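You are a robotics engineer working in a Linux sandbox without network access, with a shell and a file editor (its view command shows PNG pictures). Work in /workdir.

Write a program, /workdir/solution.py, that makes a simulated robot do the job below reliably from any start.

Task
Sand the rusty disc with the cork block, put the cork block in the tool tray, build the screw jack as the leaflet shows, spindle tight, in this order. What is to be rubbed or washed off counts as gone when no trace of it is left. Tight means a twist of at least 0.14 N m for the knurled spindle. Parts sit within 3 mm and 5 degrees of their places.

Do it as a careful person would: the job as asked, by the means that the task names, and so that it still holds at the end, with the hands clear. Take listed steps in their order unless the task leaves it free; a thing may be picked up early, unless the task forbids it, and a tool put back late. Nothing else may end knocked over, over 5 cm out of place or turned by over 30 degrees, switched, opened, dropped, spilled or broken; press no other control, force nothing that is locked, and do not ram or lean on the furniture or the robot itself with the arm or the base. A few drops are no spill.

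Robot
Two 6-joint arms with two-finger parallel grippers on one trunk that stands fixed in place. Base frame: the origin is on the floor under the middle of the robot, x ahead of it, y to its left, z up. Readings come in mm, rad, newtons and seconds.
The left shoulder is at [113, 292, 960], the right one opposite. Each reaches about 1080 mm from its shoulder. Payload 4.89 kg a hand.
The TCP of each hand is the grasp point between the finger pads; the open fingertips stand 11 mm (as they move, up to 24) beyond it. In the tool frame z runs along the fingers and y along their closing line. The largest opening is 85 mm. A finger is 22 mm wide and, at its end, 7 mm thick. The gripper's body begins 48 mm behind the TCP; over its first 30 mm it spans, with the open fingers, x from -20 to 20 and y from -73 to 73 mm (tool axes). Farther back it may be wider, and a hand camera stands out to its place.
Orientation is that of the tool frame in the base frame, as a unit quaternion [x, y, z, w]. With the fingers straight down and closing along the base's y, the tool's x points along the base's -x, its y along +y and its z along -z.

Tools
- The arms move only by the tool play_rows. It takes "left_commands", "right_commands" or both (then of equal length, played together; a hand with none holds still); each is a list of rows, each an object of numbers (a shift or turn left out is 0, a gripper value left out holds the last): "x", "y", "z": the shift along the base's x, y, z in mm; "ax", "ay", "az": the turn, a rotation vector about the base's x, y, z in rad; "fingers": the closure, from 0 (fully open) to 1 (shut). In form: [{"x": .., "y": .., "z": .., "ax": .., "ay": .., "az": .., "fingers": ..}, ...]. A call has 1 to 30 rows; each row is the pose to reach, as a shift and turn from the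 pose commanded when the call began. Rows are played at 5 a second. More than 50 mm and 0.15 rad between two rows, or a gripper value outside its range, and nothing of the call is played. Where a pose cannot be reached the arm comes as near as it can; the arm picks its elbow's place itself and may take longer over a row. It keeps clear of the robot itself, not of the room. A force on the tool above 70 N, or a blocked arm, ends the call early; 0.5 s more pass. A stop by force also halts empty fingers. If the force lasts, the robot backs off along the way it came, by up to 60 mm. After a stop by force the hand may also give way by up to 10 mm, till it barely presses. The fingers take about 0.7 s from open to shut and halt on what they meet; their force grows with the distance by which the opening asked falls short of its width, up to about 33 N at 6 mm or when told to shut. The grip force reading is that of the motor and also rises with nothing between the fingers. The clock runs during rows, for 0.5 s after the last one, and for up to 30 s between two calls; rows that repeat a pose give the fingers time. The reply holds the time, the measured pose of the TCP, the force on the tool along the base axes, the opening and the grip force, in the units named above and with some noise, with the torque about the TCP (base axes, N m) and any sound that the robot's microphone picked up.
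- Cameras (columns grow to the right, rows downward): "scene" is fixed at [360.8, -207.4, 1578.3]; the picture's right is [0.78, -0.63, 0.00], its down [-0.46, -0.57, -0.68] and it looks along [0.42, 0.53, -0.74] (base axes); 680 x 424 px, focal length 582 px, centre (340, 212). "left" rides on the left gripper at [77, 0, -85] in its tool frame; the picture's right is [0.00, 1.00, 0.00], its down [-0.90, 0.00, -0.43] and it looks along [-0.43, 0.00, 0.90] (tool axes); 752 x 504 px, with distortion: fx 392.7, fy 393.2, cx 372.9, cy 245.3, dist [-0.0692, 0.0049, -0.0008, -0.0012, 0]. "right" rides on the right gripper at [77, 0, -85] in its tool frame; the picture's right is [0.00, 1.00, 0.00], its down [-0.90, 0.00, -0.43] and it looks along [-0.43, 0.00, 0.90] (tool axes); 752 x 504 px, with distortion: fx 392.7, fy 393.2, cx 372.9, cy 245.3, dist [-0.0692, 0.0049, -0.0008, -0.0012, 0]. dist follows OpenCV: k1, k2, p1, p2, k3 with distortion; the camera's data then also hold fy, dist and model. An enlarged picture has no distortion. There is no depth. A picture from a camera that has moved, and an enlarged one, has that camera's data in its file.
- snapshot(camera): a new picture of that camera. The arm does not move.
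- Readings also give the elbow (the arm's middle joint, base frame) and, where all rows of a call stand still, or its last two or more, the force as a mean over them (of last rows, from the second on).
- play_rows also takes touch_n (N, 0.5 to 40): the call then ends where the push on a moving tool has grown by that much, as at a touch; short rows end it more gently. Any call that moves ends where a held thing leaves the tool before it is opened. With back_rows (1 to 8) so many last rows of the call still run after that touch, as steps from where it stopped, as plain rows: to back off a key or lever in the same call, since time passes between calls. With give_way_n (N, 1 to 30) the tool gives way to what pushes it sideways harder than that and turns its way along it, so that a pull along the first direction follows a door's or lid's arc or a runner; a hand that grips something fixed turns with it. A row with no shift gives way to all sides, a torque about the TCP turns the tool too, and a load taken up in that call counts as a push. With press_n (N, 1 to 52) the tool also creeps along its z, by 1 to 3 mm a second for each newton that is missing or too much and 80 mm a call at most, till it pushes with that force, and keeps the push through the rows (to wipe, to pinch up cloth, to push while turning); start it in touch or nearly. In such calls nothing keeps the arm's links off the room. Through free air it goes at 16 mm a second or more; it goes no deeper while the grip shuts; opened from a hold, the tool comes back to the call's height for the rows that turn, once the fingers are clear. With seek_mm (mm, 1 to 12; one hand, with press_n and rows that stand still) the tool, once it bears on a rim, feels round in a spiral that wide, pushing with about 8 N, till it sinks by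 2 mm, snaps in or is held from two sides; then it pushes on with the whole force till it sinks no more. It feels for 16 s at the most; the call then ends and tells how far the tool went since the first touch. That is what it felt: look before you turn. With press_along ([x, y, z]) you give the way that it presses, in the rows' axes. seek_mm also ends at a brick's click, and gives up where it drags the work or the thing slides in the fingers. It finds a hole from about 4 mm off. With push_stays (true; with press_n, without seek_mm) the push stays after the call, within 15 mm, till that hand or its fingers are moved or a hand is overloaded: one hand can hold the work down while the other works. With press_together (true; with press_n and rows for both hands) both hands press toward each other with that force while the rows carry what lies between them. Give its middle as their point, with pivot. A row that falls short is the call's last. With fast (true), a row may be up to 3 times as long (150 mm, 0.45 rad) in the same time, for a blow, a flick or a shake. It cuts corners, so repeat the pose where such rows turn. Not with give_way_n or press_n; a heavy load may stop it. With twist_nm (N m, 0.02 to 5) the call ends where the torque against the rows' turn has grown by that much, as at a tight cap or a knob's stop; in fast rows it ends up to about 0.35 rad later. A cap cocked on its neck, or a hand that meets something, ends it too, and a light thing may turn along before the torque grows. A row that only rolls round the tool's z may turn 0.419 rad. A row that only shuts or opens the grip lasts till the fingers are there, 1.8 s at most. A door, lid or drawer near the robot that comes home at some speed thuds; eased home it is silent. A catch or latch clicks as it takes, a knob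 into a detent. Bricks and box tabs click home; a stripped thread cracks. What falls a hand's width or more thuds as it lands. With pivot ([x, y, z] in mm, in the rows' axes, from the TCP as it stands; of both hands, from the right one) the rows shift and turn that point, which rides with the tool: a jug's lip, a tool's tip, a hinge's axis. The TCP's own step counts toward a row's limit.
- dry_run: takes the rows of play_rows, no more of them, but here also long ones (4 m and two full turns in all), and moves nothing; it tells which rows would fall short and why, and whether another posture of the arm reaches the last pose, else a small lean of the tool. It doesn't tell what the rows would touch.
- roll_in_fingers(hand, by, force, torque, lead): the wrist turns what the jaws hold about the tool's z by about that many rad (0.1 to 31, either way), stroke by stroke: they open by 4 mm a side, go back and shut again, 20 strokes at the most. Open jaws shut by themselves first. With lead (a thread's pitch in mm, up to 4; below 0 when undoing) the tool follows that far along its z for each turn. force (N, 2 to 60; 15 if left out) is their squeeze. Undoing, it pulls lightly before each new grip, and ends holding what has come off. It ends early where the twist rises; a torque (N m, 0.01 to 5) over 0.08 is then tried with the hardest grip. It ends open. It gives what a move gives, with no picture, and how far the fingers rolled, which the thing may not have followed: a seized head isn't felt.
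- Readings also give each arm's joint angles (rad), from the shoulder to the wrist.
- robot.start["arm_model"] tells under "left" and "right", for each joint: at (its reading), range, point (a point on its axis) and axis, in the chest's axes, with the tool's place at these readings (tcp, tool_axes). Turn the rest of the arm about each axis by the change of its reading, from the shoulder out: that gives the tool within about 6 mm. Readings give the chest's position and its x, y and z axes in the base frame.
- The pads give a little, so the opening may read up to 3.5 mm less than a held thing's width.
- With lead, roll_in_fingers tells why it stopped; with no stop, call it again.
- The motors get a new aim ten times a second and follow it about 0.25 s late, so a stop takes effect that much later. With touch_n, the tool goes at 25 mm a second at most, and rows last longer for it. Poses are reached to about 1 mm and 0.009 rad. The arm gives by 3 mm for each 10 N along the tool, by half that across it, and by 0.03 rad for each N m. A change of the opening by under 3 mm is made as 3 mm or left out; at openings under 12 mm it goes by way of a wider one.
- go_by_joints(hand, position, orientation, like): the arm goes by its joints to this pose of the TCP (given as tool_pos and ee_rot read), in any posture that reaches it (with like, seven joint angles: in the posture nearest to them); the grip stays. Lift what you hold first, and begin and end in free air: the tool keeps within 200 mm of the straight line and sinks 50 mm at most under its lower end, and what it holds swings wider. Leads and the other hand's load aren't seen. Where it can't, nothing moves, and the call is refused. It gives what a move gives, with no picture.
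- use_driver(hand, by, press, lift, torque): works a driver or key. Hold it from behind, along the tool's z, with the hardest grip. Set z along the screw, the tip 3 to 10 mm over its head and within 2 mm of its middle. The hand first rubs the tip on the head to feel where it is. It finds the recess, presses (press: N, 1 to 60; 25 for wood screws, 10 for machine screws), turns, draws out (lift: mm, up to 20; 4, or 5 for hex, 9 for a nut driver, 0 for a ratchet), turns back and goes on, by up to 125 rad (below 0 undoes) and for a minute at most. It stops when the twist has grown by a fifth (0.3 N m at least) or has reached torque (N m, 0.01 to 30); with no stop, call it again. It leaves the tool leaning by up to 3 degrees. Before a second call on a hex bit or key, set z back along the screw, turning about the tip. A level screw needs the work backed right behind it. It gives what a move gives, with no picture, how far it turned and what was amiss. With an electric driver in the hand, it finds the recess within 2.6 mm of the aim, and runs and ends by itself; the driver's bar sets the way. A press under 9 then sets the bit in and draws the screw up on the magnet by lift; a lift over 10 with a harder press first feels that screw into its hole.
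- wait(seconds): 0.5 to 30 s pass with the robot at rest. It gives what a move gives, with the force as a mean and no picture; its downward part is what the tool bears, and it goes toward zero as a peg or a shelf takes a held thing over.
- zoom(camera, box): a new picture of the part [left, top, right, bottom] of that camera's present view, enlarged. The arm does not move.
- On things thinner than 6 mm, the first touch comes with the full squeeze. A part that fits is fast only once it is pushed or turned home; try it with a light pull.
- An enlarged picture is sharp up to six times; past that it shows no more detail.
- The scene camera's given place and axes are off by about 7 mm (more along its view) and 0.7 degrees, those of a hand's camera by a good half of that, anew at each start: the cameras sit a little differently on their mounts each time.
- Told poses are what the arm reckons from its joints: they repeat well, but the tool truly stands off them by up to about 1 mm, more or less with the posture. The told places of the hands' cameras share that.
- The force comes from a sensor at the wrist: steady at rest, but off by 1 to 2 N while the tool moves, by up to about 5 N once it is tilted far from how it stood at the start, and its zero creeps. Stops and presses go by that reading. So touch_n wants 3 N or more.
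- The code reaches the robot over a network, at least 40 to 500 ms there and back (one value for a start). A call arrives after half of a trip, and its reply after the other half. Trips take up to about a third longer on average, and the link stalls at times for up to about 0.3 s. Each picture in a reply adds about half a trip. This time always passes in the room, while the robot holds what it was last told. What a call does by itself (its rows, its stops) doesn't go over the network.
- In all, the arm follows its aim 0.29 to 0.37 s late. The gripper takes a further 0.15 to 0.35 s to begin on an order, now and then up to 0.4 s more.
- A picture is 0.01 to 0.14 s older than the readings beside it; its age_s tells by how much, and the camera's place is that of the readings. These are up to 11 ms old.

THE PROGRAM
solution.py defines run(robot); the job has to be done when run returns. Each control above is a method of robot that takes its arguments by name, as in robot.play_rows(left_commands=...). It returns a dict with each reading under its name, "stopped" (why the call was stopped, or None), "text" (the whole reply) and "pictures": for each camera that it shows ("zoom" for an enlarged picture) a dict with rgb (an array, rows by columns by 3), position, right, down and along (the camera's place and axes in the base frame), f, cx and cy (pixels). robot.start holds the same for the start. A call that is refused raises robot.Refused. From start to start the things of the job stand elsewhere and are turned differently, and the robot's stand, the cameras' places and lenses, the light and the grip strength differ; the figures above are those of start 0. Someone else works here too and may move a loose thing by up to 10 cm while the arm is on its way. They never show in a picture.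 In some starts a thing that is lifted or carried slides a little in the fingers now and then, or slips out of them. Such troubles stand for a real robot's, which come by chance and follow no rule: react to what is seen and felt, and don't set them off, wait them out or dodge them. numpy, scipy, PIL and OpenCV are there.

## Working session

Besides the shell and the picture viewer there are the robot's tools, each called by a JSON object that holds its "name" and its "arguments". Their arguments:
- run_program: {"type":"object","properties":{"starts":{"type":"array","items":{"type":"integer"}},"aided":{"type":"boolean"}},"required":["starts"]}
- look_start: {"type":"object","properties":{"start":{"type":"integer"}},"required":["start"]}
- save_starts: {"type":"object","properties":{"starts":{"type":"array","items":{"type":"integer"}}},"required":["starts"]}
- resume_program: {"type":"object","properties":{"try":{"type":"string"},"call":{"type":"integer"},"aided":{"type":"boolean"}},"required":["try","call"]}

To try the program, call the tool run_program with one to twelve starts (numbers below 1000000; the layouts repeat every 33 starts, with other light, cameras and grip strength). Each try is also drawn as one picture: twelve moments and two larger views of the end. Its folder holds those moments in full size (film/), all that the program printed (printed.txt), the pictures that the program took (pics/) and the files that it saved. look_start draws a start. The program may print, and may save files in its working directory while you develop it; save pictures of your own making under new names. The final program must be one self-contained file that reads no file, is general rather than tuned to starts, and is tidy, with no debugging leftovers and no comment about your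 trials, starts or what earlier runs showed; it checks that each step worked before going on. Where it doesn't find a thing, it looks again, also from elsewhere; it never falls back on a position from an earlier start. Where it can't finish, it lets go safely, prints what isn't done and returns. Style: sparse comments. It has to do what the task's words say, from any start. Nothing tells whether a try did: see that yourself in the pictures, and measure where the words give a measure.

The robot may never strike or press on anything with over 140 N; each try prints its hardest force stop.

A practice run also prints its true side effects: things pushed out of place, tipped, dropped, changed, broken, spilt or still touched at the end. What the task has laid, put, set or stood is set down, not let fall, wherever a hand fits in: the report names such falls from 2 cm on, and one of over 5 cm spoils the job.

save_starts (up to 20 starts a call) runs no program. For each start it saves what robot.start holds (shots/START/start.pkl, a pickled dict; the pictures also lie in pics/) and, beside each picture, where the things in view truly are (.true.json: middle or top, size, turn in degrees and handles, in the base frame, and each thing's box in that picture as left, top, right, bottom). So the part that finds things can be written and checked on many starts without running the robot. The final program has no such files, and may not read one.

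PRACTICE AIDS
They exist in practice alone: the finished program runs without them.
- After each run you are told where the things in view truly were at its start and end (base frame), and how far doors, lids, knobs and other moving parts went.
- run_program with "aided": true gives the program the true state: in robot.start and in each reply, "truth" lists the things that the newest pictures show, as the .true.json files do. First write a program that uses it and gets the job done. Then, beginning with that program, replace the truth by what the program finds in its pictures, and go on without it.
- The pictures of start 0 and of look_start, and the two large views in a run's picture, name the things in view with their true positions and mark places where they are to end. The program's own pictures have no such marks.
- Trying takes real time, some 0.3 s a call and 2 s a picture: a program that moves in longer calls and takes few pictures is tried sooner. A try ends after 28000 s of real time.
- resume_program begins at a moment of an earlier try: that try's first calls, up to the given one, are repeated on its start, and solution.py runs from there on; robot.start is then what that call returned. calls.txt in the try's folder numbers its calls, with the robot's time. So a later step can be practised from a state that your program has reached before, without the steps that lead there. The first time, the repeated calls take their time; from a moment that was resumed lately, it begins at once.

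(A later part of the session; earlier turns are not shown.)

View /workdir/dev/m.png

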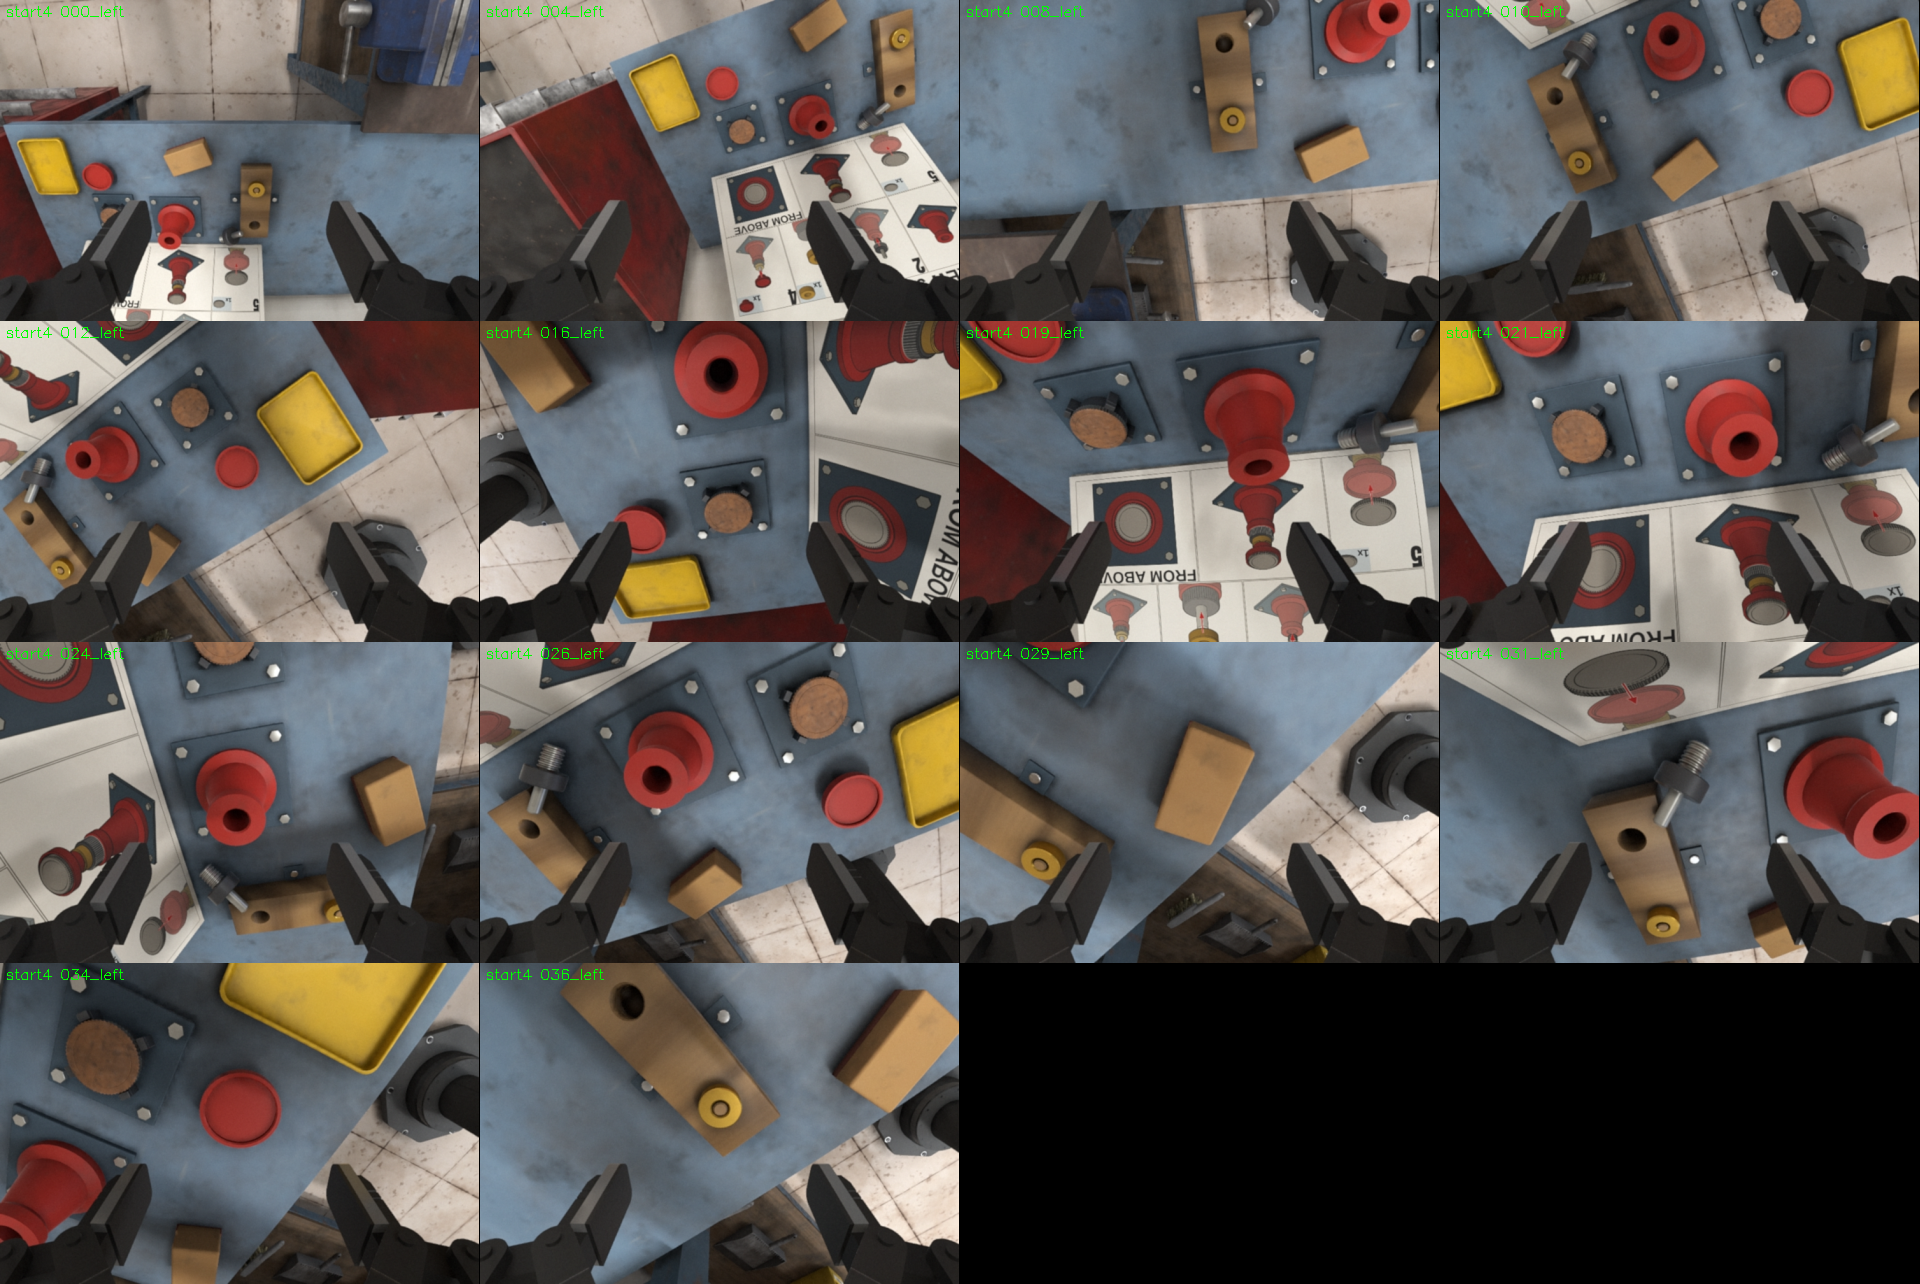

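{"name": "run_program", "arguments": {"starts": [0,1,2,3,5,6,7,9,10,11,12,13], "aided": true}}

```text
start 0: the program ran to its end; ended at 43 s after 28 calls; force stops 0; side effects: none; picture: runs/012_start0/film.png
truly, at the start (base frame, mm): cork block middle [764.0, 193.0, 756.0], turned -81.0 degrees; rusty disc middle [855.0, 125.0, 763.0], turned 0.0 degrees; tool tray top [859.0, 23.0, 744.0], turned -93.0 degrees; thrust ring middle [866.0, 426.0, 773.0], turned -113.0 degrees; jack saddle middle [744.0, 324.0, 754.0], turned -24.0 degrees; knurled spindle middle [847.0, 185.0, 760.0], turned -154.0 degrees; vice screw bar middle [480.0, 535.0, 846.0], turned to 0.0 degrees (shut 0.0, open 200.0); vice jaw middle [480.0, 610.0, 870.0], slid to 0.0 (shut 0.0, open 80.0); top tool cabinet drawer middle [819.0, -450.0, 872.0], slid to 0.0 (shut 0.0, open 375.0); tool tray middle [859.0, 23.0, 747.0], turned -93.0 degrees; second tool cabinet drawer middle [819.0, -450.0, 779.0], slid to 0.0 (shut 0.0, open 375.0)
truly, at the end (base frame, mm): cork block middle [764.0, 193.0, 756.0], turned -81.0 degrees; rusty disc middle [855.0, 125.0, 763.0], turned 0.0 degrees; tool tray top [859.0, 23.0, 744.0], turned -93.0 degrees; thrust ring middle [866.0, 426.0, 773.0], turned -113.0 degrees; jack saddle middle [744.0, 324.0, 754.0], turned -24.0 degrees; knurled spindle middle [847.0, 185.0, 760.0], turned -154.0 degrees; jack leaflet middle [1040.0, 200.0, 873.0], turned -91.0 degrees; vice screw bar middle [480.0, 535.0, 846.0], turned to 0.0 degrees (shut 0.0, open 200.0); tool tray middle [859.0, 23.0, 747.0], turned -93.0 degrees; vice jaw middle [480.0, 610.0, 870.0], slid to 0.0 (shut 0.0, open 80.0)
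truly, parts that move: vice screw bar turns from 0 (shut) to 200 (open) degrees: 0 at the start, 0 to 0 on the way, 0 at the end; vice jaw slides from 0 (shut) to 80 (open) mm: 0 at the start, 0 to 0 on the way, 0 at the end; top tool cabinet drawer slides from 0 (shut) to 375 (open) mm: 0 at the start, 0 to 0 on the way, 0 at the end; second tool cabinet drawer slides from 0 (shut) to 375 (open) mm: 0 at the start, 0 to 0 on the way, 0 at the end
([170.0, -60.0, 133.0], -91.0, [420.0, 193.0, 265.0], 0)

start 1: the program ran to its end; ended at 44 s after 27 calls; force stops 0; side effects: none; picture: runs/012_start1/film.png
truly, at the start (base frame, mm): cork block middle [658.0, 195.0, 756.0], turned -76.0 degrees; rusty disc middle [805.0, 175.0, 763.0], turned 0.0 degrees; tool tray top [750.0, 70.0, 744.0], turned -96.0 degrees; thrust ring middle [772.0, 480.0, 773.0], turned -99.0 degrees; jack saddle middle [743.0, 280.0, 754.0], turned 108.0 degrees; knurled spindle middle [847.0, 585.0, 760.0], turned -43.0 degrees; vice screw bar middle [430.0, 585.0, 846.0], turned to 0.0 degrees (shut 0.0, open 200.0); vice jaw middle [430.0, 660.0, 870.0], slid to 0.0 (shut 0.0, open 80.0); tool tray middle [750.0, 70.0, 747.0], turned -96.0 degrees; top tool cabinet drawer middle [769.0, -400.0, 872.0], slid to 0.0 (shut 0.0, open 375.0)
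truly, at the end (base frame, mm): cork block middle [658.0, 195.0, 756.0], turned -76.0 degrees; rusty disc middle [805.0, 175.0, 763.0], turned 0.0 degrees; tool tray top [750.0, 70.0, 744.0], turned -96.0 degrees; thrust ring middle [772.0, 480.0, 773.0], turned -99.0 degrees; jack saddle middle [743.0, 280.0, 754.0], turned 108.0 degrees; knurled spindle middle [847.0, 585.0, 760.0], turned -43.0 degrees; jack leaflet middle [989.0, 247.0, 873.0], turned -89.0 degrees; vice jaw middle [430.0, 660.0, 870.0], slid to 0.0 (shut 0.0, open 80.0); top tool cabinet drawer middle [769.0, -400.0, 872.0], slid to 0.0 (shut 0.0, open 375.0); tool tray middle [750.0, 70.0, 747.0], turned -96.0 degrees
truly, parts that move: vice screw bar turns from 0 (shut) to 200 (open) degrees: 0 at the start, 0 to 0 on the way, 0 at the end; vice jaw slides from 0 (shut) to 80 (open) mm: 0 at the start, 0 to 0 on the way, 0 at the end; top tool cabinet drawer slides from 0 (shut) to 375 (open) mm: 0 at the start, 0 to 0 on the way, 0 at the end
([169.0, -63.0, 133.0], -89.0, [420.0, 193.0, 265.0], 0)

start 2: the program ran to its end; ended at 37 s after 27 calls; force stops 0; side effects: none; picture: runs/012_start2/film.png
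truly, at the start (base frame, mm): cork block middle [720.0, 290.0, 756.0], turned -175.0 degrees; rusty disc middle [805.0, 175.0, 763.0], turned 0.0 degrees; tool tray top [687.0, 154.0, 744.0], turned 4.0 degrees; thrust ring middle [754.0, 485.0, 773.0], turned -97.0 degrees; jack saddle middle [800.0, 393.0, 754.0], turned -83.0 degrees; knurled spindle middle [672.0, 375.0, 760.0], turned 35.0 degrees; vice screw bar middle [430.0, 585.0, 846.0], turned to 0.0 degrees (shut 0.0, open 200.0); vice jaw middle [430.0, 660.0, 870.0], slid to 0.0 (shut 0.0, open 80.0); tool tray middle [687.0, 154.0, 747.0], turned 4.0 degrees
truly, at the end (base frame, mm): cork block middle [720.0, 290.0, 756.0], turned -175.0 degrees; rusty disc middle [805.0, 175.0, 763.0], turned 0.0 degrees; tool tray top [687.0, 154.0, 744.0], turned 4.0 degrees; thrust ring middle [754.0, 485.0, 773.0], turned -97.0 degrees; jack saddle middle [800.0, 393.0, 754.0], turned -83.0 degrees; knurled spindle middle [672.0, 375.0, 760.0], turned 35.0 degrees; jack leaflet middle [999.0, 348.0, 873.0], turned -90.0 degrees; tool tray middle [687.0, 154.0, 747.0], turned 4.0 degrees; top tool cabinet drawer middle [769.0, -400.0, 872.0], slid to 0.0 (shut 0.0, open 375.0)
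truly, parts that move: vice screw bar turns from 0 (shut) to 200 (open) degrees: 0 at the start, 0 to 0 on the way, 0 at the end; vice jaw slides from 0 (shut) to 80 (open) mm: 0 at the start, 0 to 0 on the way, 0 at the end; top tool cabinet drawer slides from 0 (shut) to 375 (open) mm: 0 at the start, 0 to 0 on the way, 0 at the end
([179.0, 38.0, 133.0], -90.0, [420.0, 193.0, 265.0], 0)

start 3: the program ran to its end; ended at 38 s after 27 calls; force stops 0; side effects: none; picture: runs/012_start3/film.png
truly, at the start (base frame, mm): cork block middle [685.0, 198.0, 756.0], turned -133.0 degrees; rusty disc middle [805.0, 175.0, 763.0], turned 0.0 degrees; tool tray top [763.0, 75.0, 744.0], turned -93.0 degrees; thrust ring middle [746.0, 469.0, 773.0], turned -93.0 degrees; jack saddle middle [715.0, 360.0, 754.0], turned -25.0 degrees; knurled spindle middle [685.0, 540.0, 760.0], turned -24.0 degrees; vice screw bar middle [430.0, 585.0, 846.0], turned to 0.0 degrees (shut 0.0, open 200.0); vice jaw middle [430.0, 660.0, 870.0], slid to 0.0 (shut 0.0, open 80.0); tool tray middle [763.0, 75.0, 747.0], turned -93.0 degrees; top tool cabinet drawer middle [769.0, -400.0, 872.0], slid to 0.0 (shut 0.0, open 375.0)
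truly, at the end (base frame, mm): cork block middle [685.0, 198.0, 756.0], turned -133.0 degrees; rusty disc middle [805.0, 175.0, 763.0], turned 0.0 degrees; tool tray top [763.0, 75.0, 744.0], turned -93.0 degrees; thrust ring middle [746.0, 469.0, 773.0], turned -93.0 degrees; jack saddle middle [715.0, 360.0, 754.0], turned -25.0 degrees; knurled spindle middle [685.0, 540.0, 760.0], turned -24.0 degrees; jack leaflet middle [978.0, 305.0, 873.0], turned -85.0 degrees; vice screw bar middle [430.0, 585.0, 846.0], turned to 0.0 degrees (shut 0.0, open 200.0); vice jaw middle [430.0, 660.0, 870.0], slid to 0.0 (shut 0.0, open 80.0); top tool cabinet drawer middle [769.0, -400.0, 872.0], slid to 0.0 (shut 0.0, open 375.0); tool tray middle [763.0, 75.0, 747.0], turned -93.0 degrees
truly, parts that move: vice screw bar turns from 0 (shut) to 200 (open) degrees: 0 at the start, 0 to 0 on the way, 0 at the end; vice jaw slides from 0 (shut) to 80 (open) mm: 0 at the start, 0 to 0 on the way, 0 at the end; top tool cabinet drawer slides from 0 (shut) to 375 (open) mm: 0 at the start, 0 to 0 on the way, 0 at the end
([158.0, -5.0, 133.0], -85.0, [420.0, 193.0, 265.0], 0)

start 5: the program ran to its end; ended at 56 s after 29 calls; force stops 0; side effects: none; picture: runs/012_start5/film.png
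truly, at the start (base frame, mm): cork block middle [783.0, 377.0, 756.0], turned -81.0 degrees; rusty disc middle [855.0, 275.0, 763.0], turned 0.0 degrees; tool tray top [794.0, 167.0, 744.0], turned -84.0 degrees; thrust ring middle [870.0, 576.0, 773.0], turned -95.0 degrees; jack saddle middle [761.0, 485.0, 754.0], turned 99.0 degrees; knurled spindle middle [668.0, 517.0, 760.0], turned 153.0 degrees; vice screw bar middle [480.0, 685.0, 846.0], turned to 0.0 degrees (shut 0.0, open 200.0); vice jaw middle [480.0, 760.0, 870.0], slid to 0.0 (shut 0.0, open 80.0); tool tray middle [794.0, 167.0, 747.0], turned -84.0 degrees; top tool cabinet drawer middle [819.0, -300.0, 872.0], slid to 0.0 (shut 0.0, open 375.0)
truly, at the end (base frame, mm): cork block middle [783.0, 377.0, 756.0], turned -81.0 degrees; rusty disc middle [855.0, 275.0, 763.0], turned 0.0 degrees; tool tray top [794.0, 167.0, 744.0], turned -84.0 degrees; thrust ring middle [870.0, 576.0, 773.0], turned -95.0 degrees; jack saddle middle [761.0, 485.0, 754.0], turned 99.0 degrees; knurled spindle middle [668.0, 517.0, 760.0], turned 153.0 degrees; jack leaflet middle [1029.0, 365.0, 873.0], turned -90.0 degrees; tool tray middle [794.0, 167.0, 747.0], turned -84.0 degrees; top tool cabinet drawer middle [819.0, -300.0, 872.0], slid to 0.0 (shut 0.0, open 375.0)
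truly, parts that move: vice screw bar turns from 0 (shut) to 200 (open) degrees: 0 at the start, 0 to 0 on the way, 0 at the end; vice jaw slides from 0 (shut) to 80 (open) mm: 0 at the start, 0 to 0 on the way, 0 at the end; top tool cabinet drawer slides from 0 (shut) to 375 (open) mm: 0 at the start, 0 to 0 on the way, 0 at the end
([159.0, -45.0, 133.0], -90.0, [420.0, 193.0, 265.0], 0)

start 6: the program ran to its end; ended at 36 s after 27 calls; force stops 0; side effects: none; picture: runs/012_start6/film.png
truly, at the start (base frame, mm): cork block middle [658.0, 353.0, 756.0], turned -78.0 degrees; rusty disc middle [805.0, 175.0, 763.0], turned 0.0 degrees; tool tray top [750.0, 57.0, 744.0], turned -102.0 degrees; thrust ring middle [725.0, 480.0, 773.0], turned -90.0 degrees; jack saddle middle [748.0, 372.0, 754.0], turned -59.0 degrees; knurled spindle middle [785.0, 551.0, 760.0], turned 57.0 degrees; vice screw bar middle [430.0, 585.0, 846.0], turned to 0.0 degrees (shut 0.0, open 200.0); vice jaw middle [430.0, 660.0, 870.0], slid to 0.0 (shut 0.0, open 80.0); tool tray middle [750.0, 57.0, 747.0], turned -102.0 degrees; top tool cabinet drawer middle [769.0, -400.0, 872.0], slid to 0.0 (shut 0.0, open 375.0)
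truly, at the end (base frame, mm): cork block middle [658.0, 353.0, 756.0], turned -78.0 degrees; rusty disc middle [805.0, 175.0, 763.0], turned 0.0 degrees; tool tray top [750.0, 57.0, 744.0], turned -102.0 degrees; thrust ring middle [725.0, 480.0, 773.0], turned -90.0 degrees; jack saddle middle [748.0, 372.0, 754.0], turned -59.0 degrees; knurled spindle middle [785.0, 551.0, 760.0], turned 57.0 degrees; vice screw bar middle [430.0, 585.0, 846.0], turned to 0.0 degrees (shut 0.0, open 200.0); vice jaw middle [430.0, 660.0, 870.0], slid to 0.0 (shut 0.0, open 80.0); jack leaflet middle [975.0, 230.0, 873.0], turned -91.0 degrees; top tool cabinet drawer middle [769.0, -400.0, 872.0], slid to 0.0 (shut 0.0, open 375.0); tool tray middle [750.0, 57.0, 747.0], turned -102.0 degrees
truly, parts that move: vice screw bar turns from 0 (shut) to 200 (open) degrees: 0 at the start, 0 to 0 on the way, 0 at the end; vice jaw slides from 0 (shut) to 80 (open) mm: 0 at the start, 0 to 0 on the way, 0 at the end; top tool cabinet drawer slides from 0 (shut) to 375 (open) mm: 0 at the start, 0 to 0 on the way, 0 at the end
([155.0, -80.0, 133.0], -91.0, [420.0, 193.0, 265.0], 0)

start 7: the program ran to its end; ended at 36 s after 27 calls; force stops 0; side effects: none; picture: runs/012_start7/film.png
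truly, at the start (base frame, mm): cork block middle [689.0, 248.0, 756.0], turned -54.0 degrees; rusty disc middle [805.0, 175.0, 763.0], turned 0.0 degrees; tool tray top [703.0, 107.0, 744.0], turned -177.0 degrees; thrust ring middle [750.0, 491.0, 773.0], turned -95.0 degrees; jack saddle middle [685.0, 389.0, 754.0], turned -16.0 degrees; knurled spindle middle [788.0, 417.0, 760.0], turned 4.0 degrees; vice screw bar middle [430.0, 585.0, 846.0], turned to 0.0 degrees (shut 0.0, open 200.0); vice jaw middle [430.0, 660.0, 870.0], slid to 0.0 (shut 0.0, open 80.0); tool tray middle [703.0, 107.0, 747.0], turned -177.0 degrees
truly, at the end (base frame, mm): cork block middle [689.0, 248.0, 756.0], turned -54.0 degrees; rusty disc middle [805.0, 175.0, 763.0], turned 0.0 degrees; tool tray top [703.0, 107.0, 744.0], turned -177.0 degrees; thrust ring middle [750.0, 491.0, 773.0], turned -95.0 degrees; jack saddle middle [685.0, 389.0, 754.0], turned -16.0 degrees; knurled spindle middle [788.0, 417.0, 760.0], turned 4.0 degrees; jack leaflet middle [976.0, 347.0, 873.0], turned -93.0 degrees; tool tray middle [703.0, 107.0, 747.0], turned -177.0 degrees; top tool cabinet drawer middle [769.0, -400.0, 872.0], slid to 0.0 (shut 0.0, open 375.0)
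truly, parts that move: vice screw bar turns from 0 (shut) to 200 (open) degrees: 0 at the start, 0 to 0 on the way, 0 at the end; vice jaw slides from 0 (shut) to 80 (open) mm: 0 at the start, 0 to 0 on the way, 0 at the end; top tool cabinet drawer slides from 0 (shut) to 375 (open) mm: 0 at the start, 0 to 0 on the way, 0 at the end
([156.0, 37.0, 133.0], -93.0, [420.0, 193.0, 265.0], 0)

start 9: the program ran to its end; ended at 44 s after 28 calls; force stops 0; side effects: none; picture: runs/012_start9/film.png
truly, at the start (base frame, mm): cork block middle [715.0, 296.0, 756.0], turned -75.0 degrees; rusty disc middle [855.0, 175.0, 763.0], turned 0.0 degrees; tool tray top [738.0, 151.0, 744.0], turned -89.0 degrees; thrust ring middle [775.0, 480.0, 773.0], turned -90.0 degrees; jack saddle middle [867.0, 575.0, 754.0], turned -107.0 degrees; knurled spindle middle [749.0, 397.0, 760.0], turned 134.0 degrees; vice screw bar middle [480.0, 585.0, 846.0], turned to 0.0 degrees (shut 0.0, open 200.0); vice jaw middle [480.0, 660.0, 870.0], slid to 0.0 (shut 0.0, open 80.0); tool tray middle [738.0, 151.0, 747.0], turned -89.0 degrees
truly, at the end (base frame, mm): cork block middle [715.0, 296.0, 756.0], turned -75.0 degrees; rusty disc middle [855.0, 175.0, 763.0], turned 0.0 degrees; tool tray top [738.0, 151.0, 744.0], turned -89.0 degrees; thrust ring middle [775.0, 480.0, 773.0], turned -90.0 degrees; jack saddle middle [867.0, 575.0, 754.0], turned -107.0 degrees; knurled spindle middle [749.0, 397.0, 760.0], turned 134.0 degrees; vice screw bar middle [480.0, 585.0, 846.0], turned to 0.0 degrees (shut 0.0, open 200.0); jack leaflet middle [1022.0, 274.0, 873.0], turned -90.0 degrees; vice jaw middle [480.0, 660.0, 870.0], slid to 0.0 (shut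 0.0, open 80.0); tool tray middle [738.0, 151.0, 747.0], turned -89.0 degrees; top tool cabinet drawer middle [819.0, -400.0, 872.0], slid to 0.0 (shut 0.0, open 375.0)
truly, parts that move: vice screw bar turns from 0 (shut) to 200 (open) degrees: 0 at the start, 0 to 0 on the way, 0 at the end; vice jaw slides from 0 (shut) to 80 (open) mm: 0 at the start, 0 to 0 on the way, 0 at the end; top tool cabinet drawer slides from 0 (shut) to 375 (open) mm: 0 at the start, 0 to 0 on the way, 0 at the end
([152.0, -36.0, 133.0], -90.0, [420.0, 193.0, 265.0], 0)

start 10: the program ran to its end; ended at 45 s after 28 calls; force stops 0; side effects: none; picture: runs/012_start10/film.png
truly, at the start (base frame, mm): cork block middle [741.0, 183.0, 756.0], turned -91.0 degrees; rusty disc middle [855.0, 175.0, 763.0], turned 0.0 degrees; tool tray top [822.0, 59.0, 744.0], turned -99.0 degrees; thrust ring middle [775.0, 480.0, 773.0], turned -90.0 degrees; jack saddle middle [798.0, 378.0, 754.0], turned 155.0 degrees; knurled spindle middle [855.0, 538.0, 760.0], turned -153.0 degrees; vice screw bar middle [480.0, 585.0, 846.0], turned to 0.0 degrees (shut 0.0, open 200.0); vice jaw middle [480.0, 660.0, 870.0], slid to 0.0 (shut 0.0, open 80.0); tool tray middle [822.0, 59.0, 747.0], turned -99.0 degrees
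truly, at the end (base frame, mm): cork block middle [741.0, 183.0, 756.0], turned -91.0 degrees; rusty disc middle [855.0, 175.0, 763.0], turned 0.0 degrees; tool tray top [822.0, 59.0, 744.0], turned -99.0 degrees; thrust ring middle [775.0, 480.0, 773.0], turned -90.0 degrees; jack saddle middle [798.0, 378.0, 754.0], turned 155.0 degrees; knurled spindle middle [855.0, 538.0, 760.0], turned -153.0 degrees; jack leaflet middle [1039.0, 373.0, 873.0], turned -90.0 degrees; vice screw bar middle [480.0, 585.0, 846.0], turned to 0.0 degrees (shut 0.0, open 200.0); vice jaw middle [480.0, 660.0, 870.0], slid to 0.0 (shut 0.0, open 80.0); tool tray middle [822.0, 59.0, 747.0], turned -99.0 degrees; top tool cabinet drawer middle [819.0, -400.0, 872.0], slid to 0.0 (shut 0.0, open 375.0)
truly, parts that move: vice screw bar turns from 0 (shut) to 200 (open) degrees: 0 at the start, 0 to 0 on the way, 0 at the end; vice jaw slides from 0 (shut) to 80 (open) mm: 0 at the start, 0 to 0 on the way, 0 at the end; top tool cabinet drawer slides from 0 (shut) to 375 (open) mm: 0 at the start, 0 to 0 on the way, 0 at the end
([169.0, 63.0, 133.0], -90.0, [420.0, 193.0, 265.0], 0)

start 11: the program ran to its end; ended at 46 s after 28 calls; force stops 0; side effects: none; picture: runs/012_start11/film.png
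truly, at the start (base frame, mm): cork block middle [713.0, 188.0, 756.0], turned -74.0 degrees; rusty disc middle [855.0, 125.0, 763.0], turned 0.0 degrees; tool tray top [772.0, 28.0, 744.0], turned -91.0 degrees; thrust ring middle [798.0, 436.0, 773.0], turned -90.0 degrees; jack saddle middle [792.0, 315.0, 754.0], turned -74.0 degrees; knurled spindle middle [792.0, 550.0, 760.0], turned -116.0 degrees; vice screw bar middle [480.0, 535.0, 846.0], turned to 0.0 degrees (shut 0.0, open 200.0); vice jaw middle [480.0, 610.0, 870.0], slid to 0.0 (shut 0.0, open 80.0)
truly, at the end (base frame, mm): cork block middle [713.0, 188.0, 756.0], turned -74.0 degrees; rusty disc middle [855.0, 125.0, 763.0], turned 0.0 degrees; tool tray top [772.0, 28.0, 744.0], turned -91.0 degrees; thrust ring middle [798.0, 436.0, 773.0], turned -90.0 degrees; jack saddle middle [792.0, 315.0, 754.0], turned -74.0 degrees; knurled spindle middle [792.0, 550.0, 760.0], turned -116.0 degrees; jack leaflet middle [1032.0, 286.0, 873.0], turned -86.0 degrees; vice screw bar middle [480.0, 535.0, 846.0], turned to 0.0 degrees (shut 0.0, open 200.0); vice jaw middle [480.0, 610.0, 870.0], slid to 0.0 (shut 0.0, open 80.0); tool tray middle [772.0, 28.0, 747.0], turned -91.0 degrees
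truly, parts that move: vice screw bar turns from 0 (shut) to 200 (open) degrees: 0 at the start, 0 to 0 on the way, 0 at the end; vice jaw slides from 0 (shut) to 80 (open) mm: 0 at the start, 0 to 0 on the way, 0 at the end
([162.0, 26.0, 133.0], -86.0, [420.0, 193.0, 265.0], 0)

start 12: the program ran to its end; ended at 35 s after 27 calls; force stops 0; side effects: none; picture: runs/012_start12/film.png
truly, at the start (base frame, mm): cork block middle [666.0, 400.0, 756.0], turned -2.0 degrees; rusty disc middle [805.0, 175.0, 763.0], turned 0.0 degrees; tool tray top [746.0, 80.0, 744.0], turned -90.0 degrees; thrust ring middle [725.0, 480.0, 773.0], turned -90.0 degrees; jack saddle middle [624.0, 514.0, 754.0], turned 53.0 degrees; knurled spindle middle [739.0, 541.0, 760.0], turned 138.0 degrees; vice screw bar middle [430.0, 585.0, 846.0], turned to 0.0 degrees (shut 0.0, open 200.0); vice jaw middle [430.0, 660.0, 870.0], slid to 0.0 (shut 0.0, open 80.0); tool tray middle [746.0, 80.0, 747.0], turned -90.0 degrees; top tool cabinet drawer middle [769.0, -400.0, 872.0], slid to 0.0 (shut 0.0, open 375.0)
truly, at the end (base frame, mm): cork block middle [666.0, 400.0, 756.0], turned -2.0 degrees; rusty disc middle [805.0, 175.0, 763.0], turned 0.0 degrees; tool tray top [746.0, 80.0, 744.0], turned -90.0 degrees; thrust ring middle [725.0, 480.0, 773.0], turned -90.0 degrees; jack saddle middle [624.0, 514.0, 754.0], turned 53.0 degrees; knurled spindle middle [739.0, 541.0, 760.0], turned 138.0 degrees; vice screw bar middle [430.0, 585.0, 846.0], turned to 0.0 degrees (shut 0.0, open 200.0); jack leaflet middle [983.0, 293.0, 873.0], turned -89.0 degrees; vice jaw middle [430.0, 660.0, 870.0], slid to 0.0 (shut 0.0, open 80.0); top tool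 cabinet drawer middle [769.0, -400.0, 872.0], slid to 0.0 (shut 0.0, open 375.0); tool tray middle [746.0, 80.0, 747.0], turned -90.0 degrees
truly, parts that move: vice screw bar turns from 0 (shut) to 200 (open) degrees: 0 at the start, 0 to 0 on the way, 0 at the end; vice jaw slides from 0 (shut) to 80 (open) mm: 0 at the start, 0 to 0 on the way, 0 at the end; top tool cabinet drawer slides from 0 (shut) to 375 (open) mm: 0 at the start, 0 to 0 on the way, 0 at the end
([163.0, -17.0, 133.0], -89.0, [420.0, 193.0, 265.0], 0)

start 13: the program ran to its end; ended at 50 s after 28 calls; force stops 0; side effects: none; picture: runs/012_start13/film.png
truly, at the start (base frame, mm): cork block middle [754.0, 228.0, 756.0], turned 104.0 degrees; rusty disc middle [854.0, 124.0, 764.0], turned 0.0 degrees; tool tray top [949.0, 6.0, 744.0], turned -92.0 degrees; thrust ring middle [794.0, 421.0, 773.0], turned -95.0 degrees; jack saddle middle [866.0, 594.0, 754.0], turned 6.0 degrees; knurled spindle middle [726.0, 340.0, 760.0], turned -42.0 degrees; vice screw bar middle [480.0, 535.0, 846.0], turned to 0.0 degrees (shut 0.0, open 200.0); vice jaw middle [480.0, 610.0, 870.0], slid to 0.0 (shut 0.0, open 80.0)
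truly, at the end (base frame, mm): cork block middle [754.0, 228.0, 756.0], turned 104.0 degrees; rusty disc middle [854.0, 124.0, 764.0], turned 0.0 degrees; tool tray top [949.0, 6.0, 744.0], turned -92.0 degrees; thrust ring middle [794.0, 421.0, 773.0], turned -95.0 degrees; jack saddle middle [866.0, 594.0, 754.0], turned 6.0 degrees; knurled spindle middle [726.0, 340.0, 760.0], turned -42.0 degrees; jack leaflet middle [1022.0, 314.0, 873.0], turned -87.0 degrees; vice screw bar middle [480.0, 535.0, 846.0], turned to 0.0 degrees (shut 0.0, open 200.0); vice jaw middle [480.0, 610.0, 870.0], slid to 0.0 (shut 0.0, open 80.0)
truly, parts that move: vice screw bar turns from 0 (shut) to 200 (open) degrees: 0 at the start, 0 to 0 on the way, 0 at the end; vice jaw slides from 0 (shut) to 80 (open) mm: 0 at the start, 0 to 0 on the way, 0 at the end
([153.0, 55.0, 133.0], -87.0, [420.0, 193.0, 265.0], 0)
```

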